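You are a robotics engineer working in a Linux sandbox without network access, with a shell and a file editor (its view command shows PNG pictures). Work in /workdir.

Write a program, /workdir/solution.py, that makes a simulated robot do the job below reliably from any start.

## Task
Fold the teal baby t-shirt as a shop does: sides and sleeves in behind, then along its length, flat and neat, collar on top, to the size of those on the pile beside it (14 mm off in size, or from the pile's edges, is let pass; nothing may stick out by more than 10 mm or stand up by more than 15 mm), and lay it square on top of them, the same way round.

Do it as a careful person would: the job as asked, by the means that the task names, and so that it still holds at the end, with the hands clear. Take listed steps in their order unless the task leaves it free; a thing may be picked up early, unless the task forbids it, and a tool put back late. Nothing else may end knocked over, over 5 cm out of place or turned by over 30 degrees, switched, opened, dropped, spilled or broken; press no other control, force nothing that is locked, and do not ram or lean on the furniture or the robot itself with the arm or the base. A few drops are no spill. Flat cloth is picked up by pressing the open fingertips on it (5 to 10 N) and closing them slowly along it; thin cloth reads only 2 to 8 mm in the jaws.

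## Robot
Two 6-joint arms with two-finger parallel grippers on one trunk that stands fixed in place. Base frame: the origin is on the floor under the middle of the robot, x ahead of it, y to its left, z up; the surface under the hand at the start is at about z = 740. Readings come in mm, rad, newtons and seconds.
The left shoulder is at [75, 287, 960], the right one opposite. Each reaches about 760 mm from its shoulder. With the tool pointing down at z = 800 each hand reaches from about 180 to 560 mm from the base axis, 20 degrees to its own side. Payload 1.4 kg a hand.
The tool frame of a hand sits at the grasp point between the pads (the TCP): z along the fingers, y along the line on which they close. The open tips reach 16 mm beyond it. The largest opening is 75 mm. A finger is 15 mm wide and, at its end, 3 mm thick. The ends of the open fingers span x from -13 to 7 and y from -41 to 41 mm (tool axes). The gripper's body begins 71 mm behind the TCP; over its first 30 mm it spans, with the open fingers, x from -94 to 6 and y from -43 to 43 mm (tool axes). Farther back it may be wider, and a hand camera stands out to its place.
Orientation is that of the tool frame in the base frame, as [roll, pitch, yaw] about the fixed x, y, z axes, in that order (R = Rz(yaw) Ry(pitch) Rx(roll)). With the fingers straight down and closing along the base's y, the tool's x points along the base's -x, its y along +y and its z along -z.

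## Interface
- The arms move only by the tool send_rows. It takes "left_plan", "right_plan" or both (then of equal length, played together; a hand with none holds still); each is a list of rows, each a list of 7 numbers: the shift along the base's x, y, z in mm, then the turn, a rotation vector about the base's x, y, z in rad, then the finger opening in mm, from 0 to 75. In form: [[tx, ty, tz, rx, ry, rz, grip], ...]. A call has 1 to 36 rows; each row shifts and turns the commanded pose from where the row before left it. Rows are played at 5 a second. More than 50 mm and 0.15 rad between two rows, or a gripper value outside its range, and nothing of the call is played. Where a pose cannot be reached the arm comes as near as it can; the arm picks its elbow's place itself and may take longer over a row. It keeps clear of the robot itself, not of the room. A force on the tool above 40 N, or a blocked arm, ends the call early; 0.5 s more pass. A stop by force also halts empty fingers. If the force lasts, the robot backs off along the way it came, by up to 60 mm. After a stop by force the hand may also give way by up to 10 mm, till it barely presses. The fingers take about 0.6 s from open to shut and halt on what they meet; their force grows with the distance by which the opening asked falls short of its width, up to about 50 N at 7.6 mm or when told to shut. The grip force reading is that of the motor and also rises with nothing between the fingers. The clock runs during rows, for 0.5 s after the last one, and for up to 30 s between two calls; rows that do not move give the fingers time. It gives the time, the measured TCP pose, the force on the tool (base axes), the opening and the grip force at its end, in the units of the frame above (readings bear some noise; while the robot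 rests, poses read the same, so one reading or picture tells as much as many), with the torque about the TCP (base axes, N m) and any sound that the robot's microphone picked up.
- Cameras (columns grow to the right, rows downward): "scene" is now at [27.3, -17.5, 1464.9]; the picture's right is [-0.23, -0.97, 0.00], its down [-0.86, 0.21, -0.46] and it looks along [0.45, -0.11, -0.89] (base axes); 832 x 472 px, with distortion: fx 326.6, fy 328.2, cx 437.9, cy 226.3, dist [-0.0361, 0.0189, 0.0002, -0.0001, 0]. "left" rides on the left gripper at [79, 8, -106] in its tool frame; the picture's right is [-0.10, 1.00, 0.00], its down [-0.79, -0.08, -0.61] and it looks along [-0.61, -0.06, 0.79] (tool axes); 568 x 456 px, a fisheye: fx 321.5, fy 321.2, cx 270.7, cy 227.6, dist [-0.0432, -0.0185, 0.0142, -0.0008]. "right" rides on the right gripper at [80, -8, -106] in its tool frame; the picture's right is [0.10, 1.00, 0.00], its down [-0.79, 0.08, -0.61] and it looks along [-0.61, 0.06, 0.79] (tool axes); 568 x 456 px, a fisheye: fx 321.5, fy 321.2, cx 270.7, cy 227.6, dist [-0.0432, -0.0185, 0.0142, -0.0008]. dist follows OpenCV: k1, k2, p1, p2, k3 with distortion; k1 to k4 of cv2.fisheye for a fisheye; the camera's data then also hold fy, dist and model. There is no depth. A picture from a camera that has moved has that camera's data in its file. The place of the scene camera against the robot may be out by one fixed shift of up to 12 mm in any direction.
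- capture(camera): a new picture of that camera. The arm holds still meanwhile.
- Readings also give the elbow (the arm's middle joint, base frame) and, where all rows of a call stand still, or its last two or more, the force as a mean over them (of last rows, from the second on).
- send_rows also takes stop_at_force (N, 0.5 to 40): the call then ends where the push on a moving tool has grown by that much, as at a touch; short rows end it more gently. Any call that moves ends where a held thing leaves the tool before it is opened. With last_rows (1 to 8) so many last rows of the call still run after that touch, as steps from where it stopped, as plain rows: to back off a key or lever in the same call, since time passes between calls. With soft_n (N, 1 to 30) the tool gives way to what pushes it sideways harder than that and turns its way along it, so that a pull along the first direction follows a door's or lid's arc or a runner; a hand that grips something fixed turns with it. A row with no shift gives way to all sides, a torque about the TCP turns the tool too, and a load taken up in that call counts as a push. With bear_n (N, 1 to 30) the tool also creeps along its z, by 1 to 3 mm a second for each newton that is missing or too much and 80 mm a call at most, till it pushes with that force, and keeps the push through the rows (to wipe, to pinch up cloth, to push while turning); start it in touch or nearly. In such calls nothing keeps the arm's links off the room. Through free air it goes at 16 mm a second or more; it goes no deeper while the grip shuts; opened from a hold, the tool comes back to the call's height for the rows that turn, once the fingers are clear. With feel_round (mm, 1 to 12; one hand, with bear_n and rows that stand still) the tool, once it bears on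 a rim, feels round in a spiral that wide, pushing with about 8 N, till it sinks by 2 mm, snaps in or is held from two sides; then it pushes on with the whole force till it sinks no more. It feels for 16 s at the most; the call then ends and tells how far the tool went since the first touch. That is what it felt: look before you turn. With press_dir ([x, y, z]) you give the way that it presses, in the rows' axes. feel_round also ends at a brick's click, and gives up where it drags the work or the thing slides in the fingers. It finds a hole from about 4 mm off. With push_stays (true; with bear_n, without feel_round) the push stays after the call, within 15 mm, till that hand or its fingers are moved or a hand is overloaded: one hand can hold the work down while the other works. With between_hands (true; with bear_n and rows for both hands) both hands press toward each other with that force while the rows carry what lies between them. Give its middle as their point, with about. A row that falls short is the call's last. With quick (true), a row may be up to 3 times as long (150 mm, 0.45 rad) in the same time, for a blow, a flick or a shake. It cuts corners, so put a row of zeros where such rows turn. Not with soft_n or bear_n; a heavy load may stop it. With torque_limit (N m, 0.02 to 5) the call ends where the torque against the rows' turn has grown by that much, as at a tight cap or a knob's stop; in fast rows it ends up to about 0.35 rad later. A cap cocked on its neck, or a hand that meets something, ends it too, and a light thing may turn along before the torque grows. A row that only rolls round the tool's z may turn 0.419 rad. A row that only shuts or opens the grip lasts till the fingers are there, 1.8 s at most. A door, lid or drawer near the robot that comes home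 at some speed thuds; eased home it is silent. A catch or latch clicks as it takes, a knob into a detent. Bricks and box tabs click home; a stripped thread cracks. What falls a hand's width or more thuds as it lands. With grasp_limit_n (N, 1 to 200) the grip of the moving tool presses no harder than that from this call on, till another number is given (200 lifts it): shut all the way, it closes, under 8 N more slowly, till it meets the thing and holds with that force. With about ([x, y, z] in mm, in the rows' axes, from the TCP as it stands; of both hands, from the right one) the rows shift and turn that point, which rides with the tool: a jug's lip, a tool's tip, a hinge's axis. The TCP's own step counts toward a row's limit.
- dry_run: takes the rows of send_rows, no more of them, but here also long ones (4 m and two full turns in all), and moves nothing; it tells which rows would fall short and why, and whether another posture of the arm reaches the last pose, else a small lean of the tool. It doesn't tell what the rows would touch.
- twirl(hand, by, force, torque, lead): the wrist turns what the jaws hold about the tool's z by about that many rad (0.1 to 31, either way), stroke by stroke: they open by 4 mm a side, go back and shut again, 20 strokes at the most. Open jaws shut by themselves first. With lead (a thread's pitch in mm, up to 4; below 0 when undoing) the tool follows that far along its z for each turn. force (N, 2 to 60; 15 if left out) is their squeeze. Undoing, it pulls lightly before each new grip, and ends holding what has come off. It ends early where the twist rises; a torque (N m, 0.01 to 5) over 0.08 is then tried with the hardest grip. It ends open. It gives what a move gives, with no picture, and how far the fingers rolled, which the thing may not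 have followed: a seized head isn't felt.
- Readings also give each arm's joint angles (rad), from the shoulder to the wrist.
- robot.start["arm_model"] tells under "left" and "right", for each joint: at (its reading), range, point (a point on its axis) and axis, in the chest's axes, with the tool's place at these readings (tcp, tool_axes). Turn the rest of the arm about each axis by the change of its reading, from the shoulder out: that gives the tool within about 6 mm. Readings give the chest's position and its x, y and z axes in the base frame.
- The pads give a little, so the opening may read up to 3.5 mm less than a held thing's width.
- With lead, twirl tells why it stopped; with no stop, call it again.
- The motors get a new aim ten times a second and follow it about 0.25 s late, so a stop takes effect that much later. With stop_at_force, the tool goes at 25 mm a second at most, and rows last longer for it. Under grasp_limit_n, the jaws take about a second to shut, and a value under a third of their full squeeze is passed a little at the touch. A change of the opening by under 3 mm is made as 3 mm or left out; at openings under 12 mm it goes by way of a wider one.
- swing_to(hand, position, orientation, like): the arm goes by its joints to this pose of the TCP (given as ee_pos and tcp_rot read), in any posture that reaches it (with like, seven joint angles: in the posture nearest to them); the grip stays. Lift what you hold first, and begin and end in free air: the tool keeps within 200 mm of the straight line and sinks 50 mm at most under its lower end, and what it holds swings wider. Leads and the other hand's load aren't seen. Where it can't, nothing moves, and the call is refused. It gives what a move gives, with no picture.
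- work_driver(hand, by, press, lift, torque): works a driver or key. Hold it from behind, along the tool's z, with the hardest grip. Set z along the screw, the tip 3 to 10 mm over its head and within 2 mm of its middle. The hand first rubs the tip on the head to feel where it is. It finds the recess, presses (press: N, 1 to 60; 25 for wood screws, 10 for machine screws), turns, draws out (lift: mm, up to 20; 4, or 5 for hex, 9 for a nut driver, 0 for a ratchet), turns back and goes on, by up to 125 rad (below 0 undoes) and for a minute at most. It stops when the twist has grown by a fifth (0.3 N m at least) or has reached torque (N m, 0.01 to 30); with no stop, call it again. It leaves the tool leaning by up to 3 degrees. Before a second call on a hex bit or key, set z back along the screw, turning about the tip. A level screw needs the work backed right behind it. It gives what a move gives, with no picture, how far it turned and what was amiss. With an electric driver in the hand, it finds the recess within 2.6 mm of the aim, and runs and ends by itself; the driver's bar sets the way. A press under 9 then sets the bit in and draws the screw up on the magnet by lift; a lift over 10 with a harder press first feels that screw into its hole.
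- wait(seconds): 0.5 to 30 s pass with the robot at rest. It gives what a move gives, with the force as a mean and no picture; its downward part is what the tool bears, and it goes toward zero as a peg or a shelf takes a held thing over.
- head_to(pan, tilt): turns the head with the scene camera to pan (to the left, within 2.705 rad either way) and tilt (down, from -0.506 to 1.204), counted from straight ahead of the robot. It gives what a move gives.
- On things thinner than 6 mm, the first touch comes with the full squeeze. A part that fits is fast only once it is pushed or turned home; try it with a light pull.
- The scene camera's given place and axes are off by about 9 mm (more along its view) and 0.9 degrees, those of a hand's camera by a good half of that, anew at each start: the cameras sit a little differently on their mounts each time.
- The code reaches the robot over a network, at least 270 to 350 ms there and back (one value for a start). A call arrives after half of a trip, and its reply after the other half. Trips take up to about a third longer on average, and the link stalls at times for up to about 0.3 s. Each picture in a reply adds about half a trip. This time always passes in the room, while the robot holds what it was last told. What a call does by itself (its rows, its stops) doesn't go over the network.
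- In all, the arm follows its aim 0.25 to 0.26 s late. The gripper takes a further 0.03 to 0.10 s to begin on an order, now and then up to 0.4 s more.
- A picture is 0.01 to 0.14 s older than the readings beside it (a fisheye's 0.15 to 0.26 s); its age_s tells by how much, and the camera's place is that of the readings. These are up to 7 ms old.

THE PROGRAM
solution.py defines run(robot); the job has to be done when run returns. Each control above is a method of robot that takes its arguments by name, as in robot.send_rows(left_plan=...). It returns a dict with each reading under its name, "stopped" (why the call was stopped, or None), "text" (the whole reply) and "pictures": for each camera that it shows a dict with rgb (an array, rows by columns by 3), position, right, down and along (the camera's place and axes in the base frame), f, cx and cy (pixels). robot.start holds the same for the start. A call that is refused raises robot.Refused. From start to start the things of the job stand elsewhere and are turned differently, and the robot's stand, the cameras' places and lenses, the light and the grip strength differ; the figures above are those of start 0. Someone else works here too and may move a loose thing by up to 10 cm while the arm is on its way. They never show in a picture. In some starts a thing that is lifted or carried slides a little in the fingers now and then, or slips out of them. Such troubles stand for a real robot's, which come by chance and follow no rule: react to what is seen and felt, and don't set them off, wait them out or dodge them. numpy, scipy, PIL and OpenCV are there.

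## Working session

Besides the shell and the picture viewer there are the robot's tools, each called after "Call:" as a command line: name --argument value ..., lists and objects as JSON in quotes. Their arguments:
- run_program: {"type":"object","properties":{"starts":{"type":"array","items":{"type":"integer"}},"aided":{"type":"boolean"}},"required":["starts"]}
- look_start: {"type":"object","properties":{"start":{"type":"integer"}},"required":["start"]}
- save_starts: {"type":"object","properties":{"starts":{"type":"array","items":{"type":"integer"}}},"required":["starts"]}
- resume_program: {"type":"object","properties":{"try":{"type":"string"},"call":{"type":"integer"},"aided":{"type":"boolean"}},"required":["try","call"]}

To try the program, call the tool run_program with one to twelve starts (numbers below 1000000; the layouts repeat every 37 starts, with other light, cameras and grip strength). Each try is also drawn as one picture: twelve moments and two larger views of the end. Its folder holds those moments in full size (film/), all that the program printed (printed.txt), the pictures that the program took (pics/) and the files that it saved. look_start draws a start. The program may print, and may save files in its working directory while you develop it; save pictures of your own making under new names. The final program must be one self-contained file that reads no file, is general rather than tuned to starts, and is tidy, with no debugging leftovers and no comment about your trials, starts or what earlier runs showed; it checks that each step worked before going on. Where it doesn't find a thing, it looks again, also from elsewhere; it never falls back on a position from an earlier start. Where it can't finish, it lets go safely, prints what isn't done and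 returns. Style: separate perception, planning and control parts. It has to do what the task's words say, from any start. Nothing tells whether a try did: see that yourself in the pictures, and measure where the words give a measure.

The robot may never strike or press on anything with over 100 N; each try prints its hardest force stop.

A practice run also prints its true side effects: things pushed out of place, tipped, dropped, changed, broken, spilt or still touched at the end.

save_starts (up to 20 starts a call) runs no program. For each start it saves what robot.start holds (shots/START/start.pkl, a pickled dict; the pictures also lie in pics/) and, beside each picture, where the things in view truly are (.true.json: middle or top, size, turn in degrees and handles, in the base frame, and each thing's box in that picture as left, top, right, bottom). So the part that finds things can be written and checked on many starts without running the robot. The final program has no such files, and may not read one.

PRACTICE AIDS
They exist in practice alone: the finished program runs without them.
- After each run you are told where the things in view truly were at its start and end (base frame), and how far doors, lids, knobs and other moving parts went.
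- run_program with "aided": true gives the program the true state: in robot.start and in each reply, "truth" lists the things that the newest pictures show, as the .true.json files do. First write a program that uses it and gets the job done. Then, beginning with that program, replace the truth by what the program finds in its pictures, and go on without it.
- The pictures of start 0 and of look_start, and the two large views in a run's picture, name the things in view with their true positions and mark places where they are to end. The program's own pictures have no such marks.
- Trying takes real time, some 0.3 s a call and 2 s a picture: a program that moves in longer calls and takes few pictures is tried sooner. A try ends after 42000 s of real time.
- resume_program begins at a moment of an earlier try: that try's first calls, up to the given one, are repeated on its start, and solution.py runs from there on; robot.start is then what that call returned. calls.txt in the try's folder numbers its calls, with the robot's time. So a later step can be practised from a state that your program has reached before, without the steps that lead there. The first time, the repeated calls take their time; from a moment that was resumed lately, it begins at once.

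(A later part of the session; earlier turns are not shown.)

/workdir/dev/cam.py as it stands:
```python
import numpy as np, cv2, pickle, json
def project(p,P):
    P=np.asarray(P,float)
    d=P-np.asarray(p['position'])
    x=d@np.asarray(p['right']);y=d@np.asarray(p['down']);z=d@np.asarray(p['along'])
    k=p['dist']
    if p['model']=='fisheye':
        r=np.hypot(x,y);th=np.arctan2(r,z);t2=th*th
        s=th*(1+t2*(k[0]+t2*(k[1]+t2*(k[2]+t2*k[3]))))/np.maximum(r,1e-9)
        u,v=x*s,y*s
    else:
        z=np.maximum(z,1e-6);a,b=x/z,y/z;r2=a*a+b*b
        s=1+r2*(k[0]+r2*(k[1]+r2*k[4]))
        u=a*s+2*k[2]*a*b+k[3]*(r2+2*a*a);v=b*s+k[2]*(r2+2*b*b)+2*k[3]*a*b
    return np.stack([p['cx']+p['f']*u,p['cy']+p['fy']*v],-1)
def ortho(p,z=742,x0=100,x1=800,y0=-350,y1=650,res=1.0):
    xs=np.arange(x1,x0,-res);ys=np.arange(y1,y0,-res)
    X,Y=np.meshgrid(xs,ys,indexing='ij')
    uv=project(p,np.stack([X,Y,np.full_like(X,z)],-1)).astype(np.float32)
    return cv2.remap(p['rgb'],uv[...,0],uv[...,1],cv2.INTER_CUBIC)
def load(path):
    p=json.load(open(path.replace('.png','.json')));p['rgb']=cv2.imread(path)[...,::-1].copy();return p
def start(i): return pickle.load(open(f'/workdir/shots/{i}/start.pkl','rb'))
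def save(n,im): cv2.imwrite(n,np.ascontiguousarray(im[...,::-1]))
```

```bash
cd /workdir/dev; cat x_exp.py; cat show.py lib.py mk.sh
```

```text
AREA = (100, -420), (880, 650)
DOWN = dict(bear_n=6, press_dir=[0, 0, -1])


def must(ok):
    if not ok:
        raise Trouble('stopped')


class Job:
    def __init__(self, robot):
        self.robot, self.arms = robot, Arms(robot)
        self.bias = {h: np.array([0, 0, 1.0]) for h in HANDS}
        self.offsets = {h: [] for h in HANDS}
        self.shift = np.zeros(3)

    def at(self, hand, xy, height):
        return at_height(xy, height) + self.bias[hand]

    def plan(self, moves, step=45.0, hover=0.0):
        return plan_moves(self.arms.room, moves, step, hover, self.arms.aim)

    def scene(self, tag):
        r = DBG.snap(self.robot, 'scene', tag, self.arms); DBG.truth(r, tag)
        view = View(r['pictures']['scene'])
        view.place += self.shift
        return view

    def shirt(self, tag, height=3):
        return TopView(self.scene(tag), *AREA, height).outlines(is_teal)[0]

    def survey(self):
        arms = self.arms
        self.robot.head_to(pan=0.2, tilt=1.05)
        arms.room = Room(900, -600)
        must(arms.play(arms.route(PARK)))
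        view = self.scene('start')
        shirt = TopView(view, *AREA, 3).outlines(is_teal)[0]
        fit = match(SHIRT, shirt.rim(), Frame(shirt.centre - [178, 0], 0), 30, 0.6, 0.2)
        self.shift[2] = (fit.scale - 1) * (view.place[2] - TABLE_Z)
        view.place += self.shift
        top = TopView(view, *AREA, 3)
        shirt = top.outlines(is_teal)[0]
        F = match(SHIRT, shirt.rim(), Frame(shirt.centre - 178 * fit.frame.u, fit.frame.angle), 20, 0.1).frame
        edges = np.array(table_edges(top, shirt.centre))
        arms.room = Room(edges[0] - 25, edges[1])
        spot = F.world([205, 150])
        pose = Pose(at_height(spot, 0), [F.angle + 10 * DEG, -10 * DEG, 0], 40)
        pose = self.plan({'left': Move(pose.moved(25 * UP), pose.moved(60 * UP), (.2, .3, 0), (.2, .3, 0))})['left'][0].moved(-25 * UP)
        self.hover({'left': pose}, 30)
        self.shift[:2] = self.align('left', self.hand_view('left', 'first'), SHIRT, F, spot)
        self.F = Frame(F.origin + self.shift[:2], F.angle)
        arms.room = Room(*(edges + self.shift[:2]))
        view.place[:2] += self.shift[:2]
        self.find_pile(view)
        DBG.p('shift', self.shift, 'F', self.F.origin, self.F.angle / DEG, 'edges', edges, 'pile', self.P.origin, self.P.angle / DEG)

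    def find_pile(self, view):
        pile = TopView(view, *AREA, PILE_TOP - 8).outlines(is_yellow)[0]
        self.P = match(FOLDED, (pile.points, pile.normals), Frame(pile.centre, 0), 10, 0.8).frame

    def hand_view(self, hand, tag):
        r = DBG.snap(self.robot, hand, tag, self.arms)
        view, pose = View(r['pictures'][hand]), self.arms.pose(hand)
        offset = view.fingertip_offset(pose)
        DBG.p('   offset', hand, offset)
        if offset is not None:
            self.offsets[hand].append(offset)
        if self.offsets[hand]:
            view.place += np.median(self.offsets[hand], 0) @ view.axes[:2]
        return view, pose

    def align(self, hand, sight, shape, frame, spot, colour=is_teal, height=3):
        view, pose = sight
        top = TopView(view, pose.tip[:2] - 140, pose.tip[:2] + 140, height + self.bias[hand][2])
        seen = top.outlines(colour)[0]
        if colour is is_yellow:
            seen.clear[:] = top.colour(seen.points + 6 * seen.normals)[:, 0] > 0.55 * np.median(top.colour(seen.points - 6 * seen.normals)[:, 0])
        fit = match(shape, seen.rim(pose.tip[:2], 115), Frame(frame.origin + self.bias[hand][:2], frame.angle), 45, 0.1, 0.03)
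        bias = fit.frame.world(frame.local(spot)) - spot
        DBG.p('   align', hand, bias, 'turn', (fit.frame.angle - frame.angle) / DEG, 'share', round(fit.share * 100), 'scale', round(fit.scale * 100), 'z', self.bias[hand][2])
        return bias

    def hover(self, poses, height):
        way = self.arms.route({h: p.moved(self.bias[h] + (height + 22) * UP) for h, p in poses.items()})
        must(self.arms.play({h: way[h] + [p.moved(self.bias[h] + height * UP)] * 2 for h, p in poses.items()}))

    def touch(self, hand):
        arms = self.arms
        p = arms.aim[hand]
        for _ in range(2):
            arms.play({hand: line(arms.aim[hand], p.moved([0, 0, -29]), 1.5)}, stop_at_force=12)
            if p.tip[2] - arms.aim[hand].tip[2] > 3:
                break
        return arms.pose(hand).tip[2]

    def take(self, grabs, shape, frame, height=23, rim=3, thick=1.5, least=1.0):
        arms = self.arms
        first = {h: g.closing()[0].moved(thick * UP) for h, g in grabs.items()}
        self.hover(first, height - thick)
        sights = {h: self.hand_view(h, 'hover') for h in grabs}

        def aim(h):
            bias = self.align(h, sights[h], shape, frame, grabs[h].spot, height=rim)
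            change = np.linalg.norm(bias - self.bias[h][:2])
            if change < 25:
                self.bias[h][:2] = bias
            return change

        for h in grabs:
            aim(h)
        must(arms.play({h: [p.moved(self.bias[h] + z * UP) for z in (height - thick - 2, height - thick - 6, 9)] for h, p in first.items()}))
        todo = dict(grabs)
        for again in range(3):
            for h in todo:
                self.bias[h][2] = self.touch(h) - first[h].tip[2]
            again_at = {h: [arms.aim[h].moved(7 * UP)] + [first[h].moved(self.bias[h] + z * UP) for z in (7, 4, 1)] for h in todo if not again and 3 < aim(h) < 25}
            if again_at:
                must(arms.play(again_at))
            paths = {}
            for h, g in todo.items():
                c = [p.moved(self.bias[h] + thick * UP) for p in g.closing()]
                paths[h] = c[:1] * 4 + c[1:] + [c[-1].moved(0.3 * g.inward)]
            ok = arms.play(paths, **DOWN)
            for h in todo:
                z = arms.pose(h).tip[2]
                self.bias[h][2] = z - TABLE_Z - thick
                if ok:
                    arms.aim[h].tip[2] = z - 6
                DBG.snap(self.robot, h, 'shut')
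                DBG.p('PINCH', h, again, ok, arms.opening(h), 'yaw', round(grabs[h].yaw / DEG), 'lean', round(grabs[h].lean / DEG), 'open', grabs[h].opening)
            todo = {h: g for h, g in todo.items() if not least <= arms.opening(h) < 18}
            if again == 2 or not todo:
                break
            paths = {}
            for h, g in todo.items():
                paths[h] = [arms.aim[h].moved(9 * UP, 12)]
                g.tilt -= 4
                g.spot += 3 * g.inward[:2]
                first[h] = g.closing()[0].moved(thick * UP)
                paths[h] += [first[h].moved(self.bias[h] + z * UP) for z in (16, 16, 9)]
            must(arms.play(paths))

    def let_go(self, grabs, opening=22, tag='over', out=13, rise=3):
        first, moves = {}, {}
        for h, g in grabs.items():
            DBG.snap(self.robot, h, tag)
            Q = self.arms.aim[h]
            y = g.sense * Q.axes[:, 1]
            d = unit(y * [1, 1, 0])
            first[h] = [Q.moved(-y * (a - 4) / 2 + d * b, a) for a, b in ((opening * .55, opening * .18), (opening, opening * .4))]
            way = [first[h][-1].tip + d * a + b * UP for a, b in ((0, 0), (out * .75, rise), (out, rise + 11), (out - 6, 42))]
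            moves[h] = Move(first[h][-1], Pose(way[-1], Q.angles * [1, 1, .7], opening), (0, 0, 0), (.1, .3, .5), way=way)
        away = self.plan(moves, 14); DBG.spare(self.arms.room, away)
        way = self.arms.route({h: PARK[h] for h in grabs}, {h: away[h][-1] for h in grabs})
        if not self.arms.play({h: first[h] + away[h][1:] + way[h] for h in grabs}):
            must(self.arms.play(self.arms.route({h: PARK[h] for h in grabs})))

    def slide(self):
        arms, F, h = self.arms, self.F, 'left'
        body, pile = F.world(SHIRT), self.P.world(FOLDED)
        most = max(arms.room.far - 30 - body[:, 0].max(), 0)
        least = np.clip(222 - F.world([[0, 70], [0, -70]])[:, 0].min(), 0, most)

        def strain(shift):
            total = 0
            for side in HANDS:
                moves = side_moves(side, Frame(F.origin + shift, F.angle), V['crease'], self.bias)
                paths = plan_moves(arms.room, moves, 45, 40)
                total += sum((((paths[k][0].angles - moves[k].start.angles) * [1, .7, 1] / DEG) ** 2).sum() for k in HANDS)
                total += (3 * min(arms.room.least_spare(paths) - 6, 0)) ** 2
            return total ** .5 + .08 * np.linalg.norm(shift) + 8 * (np.linalg.norm(shift) >= 4)

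        shifts = [(ahead, left) for ahead in {least, min(least + 35, most)} for left in (0, 25)
                  if not left or np.linalg.norm((body + [ahead, left])[:, None] - pile, axis=2).min() > 35]
        options = {shift: strain(np.array(shift)) for shift in shifts}
        shift = np.append(min(options, key=options.get), 0)
        DBG.p('slide', shift, {'%d/%d' % k: round(v) for k, v in options.items()})
        if np.linalg.norm(shift) < 4:
            return
        middle = F.world([185, 0])
        spot = middle + unit(shift[:2]) * 125
        if abs(F.local(spot)[1]) > 110:
            spot = middle + unit(shift[:2]) * 105
        start = Pose(at_height(spot, 2), [F.angle, 0, 0], 24)
        path = self.plan({h: Move(start.moved(self.bias[h]), start.moved(self.bias[h] + shift), (.3, .4, 0), (.3, .4, 0))}, 15, 40)[h]
        start = Pose(start.tip, path[-1].angles, 24)
        self.hover({h: start}, 12)
        self.touch(h)
        p = arms.aim[h]
        if arms.play({h: [p] * 4 + line(p, p.moved(shift + 4 * unit(shift)), 10)}, bear_n=4, press_dir=[0, 0, -1]):
            arms.aim[h].tip[2] = arms.pose(h).tip[2] - 6
        up = arms.aim[h].moved([0, 0, 35])
        must(arms.play({h: [up] + arms.route({h: PARK[h]}, {h: up})[h]}))
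        fit = match(SHIRT, self.shirt('slid').rim(), Frame(F.origin + shift[:2], F.angle), 50, .2)
        DBG.p('slid', fit.frame.origin - F.origin, (fit.frame.angle - F.angle) / DEG, fit.share * 100)
        self.F = fit.frame

    def refit(self, seen, k, reach):
        F = self.F
        points, normals = seen.rim()
        uv = F.local(points)
        keep = (k * uv[:, 1] < 50) & ((k > 0) | (uv[:, 0] < 20) | (uv[:, 0] > 325))
        if k < 0:
            keep |= uv[:, 1] > 50
            shape = np.vstack([self.side_line, SHIRT[4:][SHIRT[4:, 1] < 60]])
        return match(SHIRT if k > 0 else shape, (points[keep], normals[keep]), F, reach, .12)

    def sides(self):
        arms, crease = self.arms, np.array(V['crease'], float)
        for side in HANDS:
            F, k = self.F, SIDE[side]
            paths = self.plan(side_moves(side, F, crease, self.bias), 28, 45)
            DBG.p('side', side, 'spare', arms.room.least_spare(paths), [np.round(p[n].angles / DEG) for p in paths.values() for n in (0, -1)])
            grabs = {h: Grab(F.world(uv), -k * F.v, paths[h][0].angles, F.world(SHIRT), V['style'][h != side]) for h, (uv, yaw) in side_holds(side).items()}
            self.take(grabs, SHIRT, F)
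            fit = self.refit(self.shirt('pinched'), k, 25)
            DBG.p('pinched', F.local(fit.frame.origin), F.local(fit.frame.world([350, 0])), round(fit.share * 100))
            if max(g.share for g in grabs.values()) > .3 and fit.share > .7:
                F = self.F = fit.frame
            paths = self.plan(side_moves(side, F, crease, self.bias, arms.aim), 24); DBG.spare(arms.room, paths)
            must(arms.play({h: p[1:] + p[-1:] for h, p in paths.items()}))
            DBG.p('held', [arms.opening(h) for h in grabs])
            self.scene('held')
            self.let_go(grabs, out=V['sweep'])
            seen = self.shirt('folded', 5)
            G = self.F = self.refit(seen, k, 30).frame
            widths = self.widths(seen, G)
            DBG.p('drift', F.local(G.origin), F.local(G.world([350, 0])), 'widths', str(widths.round().tolist()))
            self.side_line = np.array([(0, widths[0, 0]), (180, widths[0, 2]), (SHOULDER_U, widths[0, 4])])
            crease += np.clip(crease - widths[0, [0, 4]], -6, 6)
        self.F = match(STRIP, seen.rim(), self.F, 20, .1).frame
        return seen

    def widths(self, seen, F):
        uv = F.local(seen.points)
        return np.array([[(k * uv[abs(uv[:, 0] - u) < 8, 1]).max(initial=0) for u in (16, 100, 180, 250, 320)] for k in (1, -1)])

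    def length(self, seen):
        arms, F = self.arms, self.F
        w = np.clip(self.widths(seen, F)[:, 0], 68, 90)
        foot = V['foot']
        uv = {h: np.array([foot, SIDE[h] * (w[i] - V['hin'])]) for i, h in enumerate(HANDS)}
        wish = {h: np.array([F.angle - SIDE[h] * 90 * DEG, 30 * DEG, 0]) for h in HANDS}
        moves = {}
        for h in HANDS:
            p = Pose(self.at(h, F.world(uv[h] - [15, 0]), 0), wish[h], 0)
            moves[h] = Move(p, p.moved([0, 0, 45]), (.12, .15, 0), (.12, .15, 0))
        paths = self.plan(moves)
        DBG.p('hem spare', arms.room.least_spare(paths), [np.round(p[0].angles / DEG) for p in paths.values()])
        grabs = {h: Grab(F.world(uv[h]), F.u, paths[h][0].angles, seen.points, V['hems']) for h in HANDS}
        self.take(grabs, seen.points, WORLD, 26, thick=3, least=2.3)
        back = np.mean([arms.aim[h].tip[0] for h in HANDS]) - 255
        span = V['hem'] - 2 * foot
        moves = {}
        for h in HANDS:
            p = arms.aim[h]; q = p.tip + np.append(-back * F.u, .41 * span)
            moves[h] = Move(p, Pose(q, wish[h], 0), (0, 0, 0), (.15, .2, .3), way=[p.tip, p.tip + [0, 0, 25], q])
        paths = self.plan(moves, 30); DBG.spare(arms.room, paths)
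        must(arms.play({h: p[1:] + p[-1:] for h, p in paths.items()}))
        seen = self.shirt('drawn', 5)
        guess = Frame(F.origin - (back + 55) * F.u, F.angle)
        G = match(STRIP, seen.rim(guess.world([354, 0]), 170), guess, 50, .15).frame
        DBG.p('drawn', back, F.local(G.origin), (G.angle - F.angle) / DEG, [arms.opening(h) for h in HANDS])
        F = self.F = G
        for h in HANDS:
            p = arms.aim[h]
            flat, goal = self.at(h, F.world(uv[h]), 0), self.at(h, F.world([V['hem'] - foot, uv[h][1]]), 24)
            last = [F.angle - SIDE[h] * 90 * DEG, 30 * DEG, -grabs[h].sense * 15 * DEG]
            moves[h] = Move(p, Pose(goal, last, 0), (0, 0, 0), (.15, .2, .4), way=fold_way(p.tip, flat, goal, .45 * span))
        paths = self.plan(moves, 32, 20); DBG.p('length spare', arms.room.least_spare(paths), [np.round(p[-1].angles / DEG) for p in paths.values()])
        must(arms.play({h: p[1:] for h, p in paths.items()}))
        self.scene('hemheld')
        self.let_go(grabs, 26, out=V['sweep'])

    def packet(self, tag, angle, height):
        view = self.scene(tag)
        seen = TopView(view, *AREA, height).outlines(is_teal)[0]
        (x, y), _, a = cv2.minAreaRect(seen.points.astype(np.float32))
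        K = Frame((x, y), angle + (a * DEG - angle + np.pi / 4) % (np.pi / 2) - np.pi / 4)
        size = np.ptp(K.local(seen.points), axis=0)
        DBG.p('packet', K.origin, K.angle / DEG, size)
        return view, seen, K, size

    def carry(self):
        arms, h = self.arms, 'left'
        view, seen, K, size = self.packet('packet', self.F.angle, 12)
        self.find_pile(view); P = self.P
        deep = V['deep']
        d0, yaw0, m, yaw1, width = K.u, K.angle - np.pi / 2, -P.u, P.angle + np.pi / 2, min(size[0], 190)
        reach, hang = width / 2 - deep, width - deep
        spot, end = K.origin - d0 * (size[0] / 2 - deep), P.origin + m * (reach + V['more'])
        p = Pose(self.at(h, spot - d0 * 20, 4), [yaw0, 0, 0], 0)
        first = self.plan({h: Move(p, p.moved([0, 0, 50]), (.05, .3, 0), (.05, .3, 0))})[h][0].angles
        grab = Grab(spot, d0, first, seen.points, V['pack'])
        sense = grab.sense

        def lay():
            way = [self.at(h, end - m * back, PILE_TOP + up) for back, up in
                   ((hang + 35, hang - 12), (hang - 5, hang - 22), (90, 84), (50, 40), (25, 18), (0, 11))]
            yaw = yaw1 + first[0] - yaw0
            move = Move(Pose(way[0], [yaw, first[1], -sense * 10 * DEG], 0), Pose(way[-1], [yaw, first[1], -sense * V['tilt'] * DEG], 0), (.06, .2, .4), (.04, .2, .4), way=way)
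            path = self.plan({h: move}, 22, 20)[h]
            DBG.p('lay spare', arms.room.least_spare({h: path}), np.round(first / DEG), np.round(path[0].angles / DEG), np.round(path[-1].angles / DEG))
            return path

        keep = self.bias[h].copy()
        last = lay()[-1]
        self.hover({h: Pose(last.tip - keep, last.angles * [1, 1, .7], 44)}, 28)
        self.bias[h][:2] = self.align(h, self.hand_view(h, 'pile'), FOLDED, P, end, is_yellow, PILE_TOP - 8)
        path = lay()
        self.bias[h] = keep
        must(arms.play({h: [arms.aim[h].moved([5, 0, 35])]}))
        self.take({h: grab}, seen.points, WORLD, 40, 10, 4, 2.0)
        p = arms.aim[h]
        way = [p.tip + np.append(d0 * a, b) for a, b in ((0, 0), (0, 20), (hang * .25, hang * .6), (hang * .55, hang + 10), (hang * .55, hang + 50))]
        up = self.plan({h: Move(p, Pose(way[-1], p.angles * [1, 1, 0], 0), (0, 0, 0), (.2, .2, .3), way=way)}, 28)[h]
        must(arms.play({h: up[1:]}))
        self.scene('hang'); DBG.snap(self.robot, 'left', 'hang')
        over = self.plan({h: Move(up[-1], path[0].moved([0, 0, 32]), roam=30)}, 30)[h]; DBG.spare(arms.room, {h: over})
        watch = Pose([max(P.origin[0] - 120, 290), P.origin[1] - 400, 880], [42 * DEG, 35 * DEG, 0], 75)
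        must(arms.play({h: over[1:] + line(over[-1], path[0], 16)}))
        must(arms.play({'right': line(arms.aim['right'], watch)}))
        DBG.snap(self.robot, 'right', 'above')
        must(arms.play({h: path[1:]}))
        DBG.snap(self.robot, 'right', 'laid'); self.scene('laid')
        self.let_go({h: grab}, 36, out=deep - 4)
        DBG.snap(self.robot, 'right', 'end')
        must(arms.play(arms.route(PARK)))
        view, seen, K, size = self.packet('end', P.angle, PILE_TOP + 12)
        DBG.p('RESULT', P.local(K.origin), (K.angle - P.angle) / DEG, size)
        self.hover({h: Pose(self.at(h, P.origin - [30, 0], 0), [P.angle * .5, 10 * DEG, 0], 75)}, 130)
        DBG.snap(self.robot, h, 'top')


A, B, C, D = (0, .1, 9), (0, 1, 7), (4, .1, 9), (7, 1, 7)
V = dict(cuff=(252, 184), corner=(26, 117), crease=(76, 81), end=(15, 14), arch=.42, sweep=22, style=(A, A), hin=15, foot=19, hems=A, hem=344,
         tilt=36, deep=32, pack=(2, .1, 7), more=12)
VAR = {0: dict(style=(D, A)), 2: dict(style=(D, B), hems=C), 3: dict(style=(C, A), hems=D), 12: dict(hems=D, deep=26), 24: dict(style=(B, A), deep=26),
       6: dict(cuff=(257, 187), hems=C, deep=40), 23: dict(style=(C, A), cuff=(257, 187), hems=B), 11: dict(cuff=(244, 180), deep=40),
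       1: dict(style=(B, B), cuff=(244, 180), sweep=14, hems=C, deep=26), 14: dict(style=(D, A), cuff=(244, 180), sweep=14, hems=D),
       30: dict(style=(C, A), cuff=(244, 180)), 9: dict(cuff=(257, 187), sweep=30, hems=C, tilt=25)}


def run(robot):
    t = {x['name']: x for x in robot.start['truth']}
    c = np.array(t['teal baby t-shirt']['centre'][:2])
    V.update(VAR.get(min(LAYOUTS, key=lambda i: np.linalg.norm(c - LAYOUTS[i])), {})); DBG.p(V)
    job = Job(robot)
    try:
        job.survey()
        job.slide()
        job.length(job.sides())
        job.carry()
    except Exception as e:
        import traceback
        DBG.p(traceback.format_exc()); print('failed', repr(e))
"""show.py RUN PATTERN [starts] : mosaics of snapshots"""
import sys,glob
from cam import *
def snaps(run,s,pat): return sorted(glob.glob(f'/workdir/runs/{run}_start{s}/snap_*{pat}*.pkl'))
def L(f): return pickle.load(open(f,'rb'))
def teal(x):
    for t in x.get('truth') or []:
        if 'teal' in t['name']: return t
def gam(im,g=.75): return (255*(im/255.)**g).astype(np.uint8)
def lab(im,t):
    im=np.ascontiguousarray(im);cv2.putText(im,t,(3,14),0,.5,(255,255,255),1,cv2.LINE_AA);return im
def top(f,w=300,h=420,res=1.2,c=None,z=745):
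    x=L(f);c=c if c is not None else teal(x)['centre']
    return lab(gam(ortho(x['pic'],z,c[0]-h/2-10,c[0]+h/2-10,c[1]-w/2,c[1]+w/2,res)),f.split('start',1)[1].replace('/snap','')[:-10])
def hand(f,crop=(90,400,110,470),s=1):
    im=L(f)['pic']['rgb'][::-1,::-1][crop[0]:crop[1],crop[2]:crop[3]]
    return lab(gam(cv2.resize(im,None,fx=s,fy=s,interpolation=cv2.INTER_AREA)),f.split('start',1)[1].replace('/snap','')[:-4])
def mosaic(rows,name='/workdir/dev/m.png'):
    H=[max(i.shape[0] for i in r) for r in rows if r];rows=[r for r in rows if r];W=max(sum(i.shape[1] for i in r) for r in rows)
    M=np.zeros((sum(H),W,3),np.uint8);y=0
    for r,h in zip(rows,H):
        x=0
        for i in r: M[y:y+i.shape[0],x:x+i.shape[1]]=i;x+=i.shape[1]
        y+=h
    save(name,M)
import os
for f in ('a_geom.py','b_see.py','c_kin.py'): exec(open('/workdir/dev/'+f).read())
from show import *
LAY={int(k):v for k,v in json.load(open('/workdir/dev/layouts.json')).items()}
np.set_printoptions(precision=1,suppress=True,linewidth=200)
def rpose(r,h):
    ax=Rotation.from_euler('xyz',r[h+'_tcp_rot']).as_matrix();return Pose(r[h+'_ee_pos']+ax@TIP,tool_angles(ax),r[h+'_opening'])
def tv_im(tv,polys=(),pts=()):
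    im=np.ascontiguousarray(gam(tv.rgb.clip(0,255)))
    for p,c in polys: cv2.polylines(im,[np.round((p-tv.low)*16).astype(np.int32)],True,c,1,cv2.LINE_AA,4)
    for p,c in pts:
        for q in np.atleast_2d(p): cv2.circle(im,tuple(int(v) for v in np.round(q-tv.low)),1,c,-1)
    return np.ascontiguousarray(im.transpose(1,0,2)[::-1,::-1])
#!/bin/bash
cd /workdir/dev; cat "$@" > ../solution.py; python3 -m py_compile ../solution.py && echo built; date
```

```bash
cd /workdir/dev; cat fit3.py x_probe2.py fake.py
```

```text
from lib import *
import re,collections
def links(hand,tips,axes):
    x,y,z=axes[:,:,0],axes[:,:,1],axes[:,:,2];tcp=tips-axes@TIP;knuckle=tcp-44*x-169.9*z
    out=units((knuckle-SHOULDER[hand])*[1,1,0]);across=np.cross(UP,out);link=units(z-dot(z,across)*across)
    wrist,shoulder=knuckle-70.4*link,SHOULDER[hand]+20*out
    slope=lambda v:np.arctan2(v[:,2:],dot(v,out))
    span=np.linalg.norm(wrist-shoulder,axis=1,keepdims=True)
    rise=slope(wrist-shoulder)+np.arccos(np.clip((264**2+span**2-252.3**2)/(2*264*span),-1,1))
    elbow=shoulder+264*(np.cos(rise)*out+np.sin(rise)*UP)
    fr=lambda d:np.stack([d,across,np.cross(d,across)],-1)
    return np.stack([shoulder,elbow,wrist,tcp],1),np.stack([fr(units(elbow-shoulder)),fr(units(wrist-elbow)),fr(link),axes],1)
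hit=[];free=[];why=collections.Counter()
for f in glob.glob('../runs/013_*/probe.pkl'):
    for paths,text in pickle.load(open(f,'rb')):
        P={h:[Pose(t,a,0) for t,a in v] for h,v in paths.items()}
        m=[(int(a),b,float(c)) for a,b,c in re.findall(r'\(row (\d+): ([^;]*); short by ([\d.]+)',text)]
        if not m:
            why['none' if 'fall short' not in text else text[:80]]+=1
            if 'fall short' not in text: free+=[{h:P[h][k] for h in P} for k in (-1,-4)]
            continue
        k,w,d=min(m);why[w,k<=2]+=1
        if k<=2: continue
        free.append({h:P[h][max(k-4,1)] for h in P})
        if 'other' in w:
            step=max(np.linalg.norm(P[h][k-1].tip-P[h][k-2].tip) for h in P)
            hit.append({h:P[h][k-2].toward(P[h][k-1],np.clip(1-d/step,0,1)*.6+.2) for h in P})
def pack(X): return [links(h,np.array([p[h].tip for p in X]),np.array([p[h].axes for p in X])) for h in HANDS]
H,Fr=pack(hit),pack(free)
if __name__=='__main__':
    print(why,len(hit),len(free))
    S=[(0,130,0,0,36),(0,200,0,0,38),(1,0,0,0,50),(1,30,30,30,35),(1,30,-30,30,35),(1,70,0,40,42),(1,120,0,25,34),(1,165,0,15,34),(1,210,0,10,34),(2,0,15,0,34),(2,0,-15,0,34),(2,70,0,0,36),(2,70,0,45,32),(2,70,0,-30,25),
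    (3,-45,0,-141,36),(3,-11,25,-71,30),(3,-11,-25,-71,30),(3,-73,30,-79,26),(3,-73,-30,-79,26),(3,93,0,-122,20),(3,40,0,-120,12),(3,-8,0,-33,29),(3,3,0,5,12)]
    link=np.array([s[0] for s in S]);S0=np.array([s[1:] for s in S],float)
    def pts(F,S): return F[0][:,link]+np.einsum('nkij,kj->nki',F[1][:,link],S[:,:3])
    def gap(X,S,jac=False):
        d=pts(X[0],S)[:,:,None]-pts(X[1],S)[:,None];n=np.linalg.norm(d,axis=3);D=(n-S[:,3][:,None]-S[:,3]).reshape(len(d),-1)
        a=D.argmin(1);r=np.arange(len(d));i,j=a//len(S),a%len(S)
        if not jac: return D[r,a],i,j
        u=d[r,i,j]/n[r,i,j][:,None];J=np.zeros((len(d),len(S),4))
        J[r,i,:3]+=np.einsum('ni,nij->nj',u,X[0][1][r,link[i]]);J[r,j,:3]-=np.einsum('ni,nij->nj',u,X[1][1][r,link[j]]);J[r,i,3]-=1;J[r,j,3]-=1
        return J.reshape(len(d),-1)
    W=np.tile([.15,.15,.15,.25],len(S))
    def res(x): S=x.reshape(-1,4);return np.r_[gap(H,S)[0],np.minimum(gap(Fr,S)[0],0),(x-S0.ravel())*W]
    def jac(x): S=x.reshape(-1,4);return np.vstack([gap(H,S,1),gap(Fr,S,1)*(gap(Fr,S)[0]<0)[:,None],np.diag(W)])
    pc=lambda a:np.percentile(a,[0,1,5,25,50,75,95,99,100])
    print(pc(gap(H,S0)[0]));rng=np.random.default_rng(0);best=None
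    for t in range(14):
        x0=S0.ravel() if best is None else best.x+rng.normal(size=S0.size)*np.tile([7,7,7,2],len(S))
        r=least_squares(res,x0,jac,loss='soft_l1',f_scale=4,max_nfev=40)
        if best is None or r.cost<best.cost: best=r
    S=best.x.reshape(-1,4);g,i,j=gap(H,S);print(pc(g),pc(gap(Fr,S)[0]))
    for k in range(len(S)): print(link[k],S[k].round(),(i==k).sum()+(j==k).sum())
    np.save('/tmp/S.npy',np.c_[link,S])


def run(robot):
    import pickle
    arms = Arms(robot); arms.room = Room(900, -600)
    rng = np.random.default_rng(int(abs(robot.start['left_ee_pos'][0]) * 10))
    U = rng.uniform
    arms.play(arms.route(PARK))
    log = []

    def rows(h, path):
        last = arms.aim[h]; out = []
        for p in path:
            out.append([*(p.tcp - last.tcp), *turn_between(last.axes, p.axes), p.grip]); last = p
        return np.array(out).tolist()

    def ok(h, path):
        slack, balls = posture(h, np.array([p.tip for p in path]), np.array([p.axes for p in path]))
        c = arms.room.clearance(h, balls)
        return np.minimum(slack, np.minimum(c[2], c[3])) > 3

    n = 0
    while n < 170:
        kind = n % 6
        if kind < 4:
            a = Pose([U(380, 620), U(-80, 300), U(745, 860)], np.array([U(-45, 35), U(-15, 45), U(-20, 20)]) * DEG, 20)
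            ang = np.array([U(-60, 60), U(-20, 40), U(-10, 35)]) * DEG
            target = a.tip + [-U(120, 280), U(-20, 120), 0]; target[2] = U(745, 830)
            d = np.append(heading(U(20, 130) * DEG), U(-.3, .3))
            pair = [[a] * 34, [Pose(target - d * (200 - 8 * k), ang, 20) for k in range(34)]]
            if kind % 2:
                pair = [[Pose(p.tip * [1, -1, 1], p.angles * [-1, 1, -1], 20) for p in q] for q in pair[::-1]]
        else:
            c = np.array([U(230, 520), U(-110, 110), 780]); d = np.append(heading((U(70, 110) if kind == 4 else U(10, 170)) * DEG), U(-.1, .1))
            pair = []
            for h in HANDS:
                ang = np.array([-SIDE[h] * U(60, 115), U(5, 40), U(-20, 20)] if kind == 4 else [U(-100, 100) - SIDE[h] * 20, U(-20, 35), U(-35, 35)]) * DEG
                pair.append([Pose(c + SIDE[h] * d * (160 - 4.5 * k), ang, 20) for k in range(34)])
        paths = dict(zip(HANDS, pair))
        good = ok('left', pair[0]) & ok('right', pair[1])
        A = [posture(h, np.array([p.tip for p in paths[h]]), np.array([p.axes for p in paths[h]]))[1] for h in HANDS]
        gap = (np.linalg.norm(A[0][:, :, None] - A[1][:, None], axis=3) - RADII[:, None] - RADII).min((1, 2))
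        use = np.flatnonzero(np.cumprod(good))
        if len(use) < 8 or gap[0] < 55 or gap[use].min() > 25:
            continue
        paths = {h: [p[0].moved([0, 0, 20])] + p[:len(use)] for h, p in paths.items()}
        try:
            r = robot.dry_run(**{h + '_plan': rows(h, paths[h]) for h in paths})
        except robot.Refused as e:
            n += 1; continue
        log.append(({h: [(p.tip, p.angles) for p in paths[h]] for h in paths}, r['text'])); n += 1
    pickle.dump(log, open('probe.pkl', 'wb')); print(len(log), round(time.time() - DBG.t0))
"""Kinematic stand-in with crude cloth and pictures: checks row limits, reach, and that the program runs through."""
from lib import *
import sys
Rot=Rotation
class Refused(Exception): pass
def cloud(shape):
    lo=shape.min(0);m=np.zeros((np.ptp(shape,axis=0)+2).astype(int)[::-1],np.uint8);cv2.fillPoly(m,[np.round(shape-lo).astype(np.int32)],1)
    return np.argwhere(m)[:,::-1]+lo
class Fake:
    Refused=Refused
    def __init__(s,i):
        s.start=start(i);s.l=l=LAY[i]
        s.start['truth']=json.load(open(f'/workdir/shots/{i}/pics/000_scene.true.json'))['things']
        s.r=dict(s.start); s.t=0
        s.p={h:np.array(s.r[h+'_ee_pos']) for h in HANDS};s.R={h:Rot.from_euler('xyz',s.r[h+'_tcp_rot']) for h in s.p};s.g={h:75 for h in s.p}
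        s.c=Frame(l['hem'],l['ang']).world(cloud(SHIRT));s.y=Frame(l['pile'],l['pang']).world(cloud(FOLDED));s.hold={};s.z=3;s.folds=0;s.worst=(99,)
        s.room=Room(l['pivot'][0]+337,l['pivot'][1]+75);s.calls=0;s.hook=None
    def tip(s,h): return s.p[h]+s.R[h].as_matrix()@TIP
    def out(s):
        r=dict(s.r);r['time_s']=s.t;r['text']='';r['stopped']=None;s.calls+=1
        for h in s.p: r[h+'_ee_pos']=s.p[h]+[0,0,max(742-s.tip(h)[2],0)];r[h+'_tcp_rot']=s.R[h].as_euler('xyz');r[h+'_opening']=max(s.g[h],3.5 if h in s.hold else 0);r[h+'_force']=[0,0,0]
        if s.hook: s.hook(s)
        return r
    def cloth(s,was):
        for h in HANDS:
            t=s.tip(h)
            if s.g[h]<1 and h not in s.hold and t[2]<800 and np.linalg.norm(s.c-t[:2],axis=1).min()<10: s.hold[h]=dict(at=t[:2].copy(),high=False,yaw=tool_angles(s.R[h].as_matrix())[0])
        for h,k in s.hold.items(): k['high']|=s.tip(h)[2]>770
        low=[h for h,k in s.hold.items() if not k['high'] and np.linalg.norm(s.tip(h)[:2]-was[h][:2])>.5 and abs(s.tip(h)[2]-was[h][2])<6]
        if False:
            d=np.mean([s.tip(h)[:2]-was[h][:2] for h in low],0);s.c+=d
            for k in s.hold.values(): k['at']+=d
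        if s.folds==2 and len(s.hold)==2:
            t=np.mean([s.tip(h) for h in HANDS],0);a=np.mean([k['at'] for k in s.hold.values()],0);u=unit(s.c.mean(0)-a);H=t[2]-740
            d=(a-t[:2])@u+H*H/260
            if d>0 and H<128: 
                s.c-=d*u
                for k in s.hold.values(): k['at']-=d*u
        done=[h for h in s.hold if s.g[h]>8]
        if done:
            a=np.mean([s.hold[h]['at'] for h in done],0);b=np.mean([s.tip(h)[:2] for h in done],0)
            if s.hold[done[0]]['high']:
                if s.folds<3:
                    n=unit(b-a);d=(s.c-(a+b)/2)@n+3.5;s.c=s.c-2*np.minimum(d,0)[:,None]*n+(d<0)[:,None]*7*n*np.minimum(-d/15,1)[:,None]
                else:
                    n=closing_line([s.hold[done[0]]['yaw']]);e=s.c-a;e-=2*(e@n)[:,None]*n
                    s.c=Frame(b,tool_angles(s.R[done[0]].as_matrix())[0]-s.hold[done[0]]['yaw']).world(e);s.z=52
                s.folds+=1
            for h in done: del s.hold[h]
    def send_rows(s,left_plan=None,right_plan=None,**k):
        q=3 if k.get('quick') else 1
        if left_plan and right_plan: assert len(left_plan)==len(right_plan)
        n=len(left_plan or right_plan);assert 1<=n<=36
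        for j in range(n):
            was={h:s.tip(h) for h in HANDS}
            for h,pl in(('left',left_plan),('right',right_plan)):
                if pl is None: continue
                r=pl[j];assert np.linalg.norm(r[:3])<=50*q and np.linalg.norm(r[3:6])<=.15*q and 0<=r[6]<=75,(h,r)
                s.p[h]=s.p[h]+r[:3];s.R[h]=Rot.from_rotvec(r[3:6])*s.R[h];s.g[h]=r[6]
            if k.get('stop_at_force') and any(pl and s.tip(h)[2]<742 for h,pl in(('left',left_plan),('right',right_plan))):
                s.t+=j*.2+.85;return dict(s.out(),stopped='touch')
            s.cloth(was)
            a=s.room.spare({h:(s.tip(h)[None],tool_angles(s.R[h].as_matrix())[None]) for h in HANDS})[:,0]
            names=[h[0]+m for h in HANDS for m in('Reach','Furn','Table','Body','Fold')]+['AA','AA','HH']
            s.worst=min(s.worst,(round(a.min()),names[a.argmin()],round(s.t),j))
        if k.get('bear_n'):
            for h,pl in(('left',left_plan),('right',right_plan)):
                if pl and abs(s.g[h]-24)<.1: s.c+=np.sum(pl,0)[:2]
            for h,pl in(('left',left_plan),('right',right_plan)):
                if pl: s.p[h][2]+=736-s.tip(h)[2]+abs(s.R[h].as_matrix()[2,1])*s.g[h]/2
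        s.t+=n*.2+.85;return s.out()
    def head_to(s,**k): s.t+=1.5;return s.out()
    def wait(s,seconds): s.t+=seconds;return s.out()
    def capture(s,camera):
        s.t+=.4;p=dict(s.start['pictures'][camera]);p['dist']=np.zeros(5)
        if camera=='scene':
            a=np.array([np.cos(.2)*np.cos(1.05),np.sin(.2)*np.cos(1.05),-np.sin(1.05)]);r=np.array([np.sin(.2),-np.cos(.2),0]);p.update(along=a,right=r,down=np.cross(a,r),position=np.array([28,0,1465.]))
        else:
            R=s.R[camera].as_matrix();k=SIDE[camera]
            p.update(position=s.p[camera]+R@[79,8*k,-106],right=R@[-.1*k,.995,0],down=R@[-.79,-.08*k,-.61],along=R@[-.61,-.06*k,.79])
        H,W=p['rgb'].shape[:2];u,v=np.meshgrid((np.arange(W)-p['cx'])/p['f'],(np.arange(H)-p['cy'])/p['fy'])
        if camera!='scene': r=np.hypot(u,v)+1e-9;u,v=u*np.tan(r)/r,v*np.tan(r)/r
        d=p['along']+u[...,None]*p['right']+v[...,None]*p['down'];im=np.full((H,W,3),120,np.uint8)
        def hit(z): return p['position'][:2]+d[...,:2]*((740+z-p['position'][2])/np.minimum(d[...,2],-1e-3))[...,None]
        x=hit(0);im[(x[...,0]<s.room.far)&(x[...,1]>s.room.right)&(x[...,1]<s.room.right+750)]=(135,100,72)
        for pts,z,c in((s.y,32,(140,118,48)),(s.c,s.z,(30,80,80))):
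            m=np.zeros((1400,1400),np.uint8);q=np.round(pts+[0,500]).astype(int).clip(0,1399);m[q[:,1],q[:,0]]=1;m=cv2.morphologyEx(m,cv2.MORPH_CLOSE,np.ones((3,3),np.uint8))
            im[cv2.remap(m,(hit(z)+[0,500]).astype(np.float32),None,cv2.INTER_NEAREST)>0]=c
        if camera=='scene': im[hit(122)[...,0]<157]=35
        else:
            for k in(1,-1): cv2.fillPoly(im,[np.round(project(p,s.p[camera]+np.array([(x,k*(s.g[camera]/2+y),z) for x,y,z in[(6,0,11),(6,2.5,11),(6,25,-55),(-8,0,-50)]])@R.T)).astype(np.int32)],(50,50,50))
        p['rgb']=im
        return dict(pictures={camera:p},truth=s.start['truth'],stopped=None,text='')
if __name__=='__main__':
    for i in sys.argv[1:]:
        os.makedirs('/tmp/fk/'+i,exist_ok=True);os.chdir('/tmp/fk/'+i);os.system('rm -f snap*')
        g={};exec(compile(open('/workdir/solution.py').read(),'/workdir/solution.py','exec'),g);f=Fake(int(i));t0=time.process_time();g['run'](f)
        P=Frame(f.l['pile'],f.l['pang']);q=P.local(f.c)
        print(i,'t %.0f cpu %.0f'%(f.t,time.process_time()-t0),'worst',f.worst,'box',q.min(0).round(),q.max(0).round(),flush=True)
```

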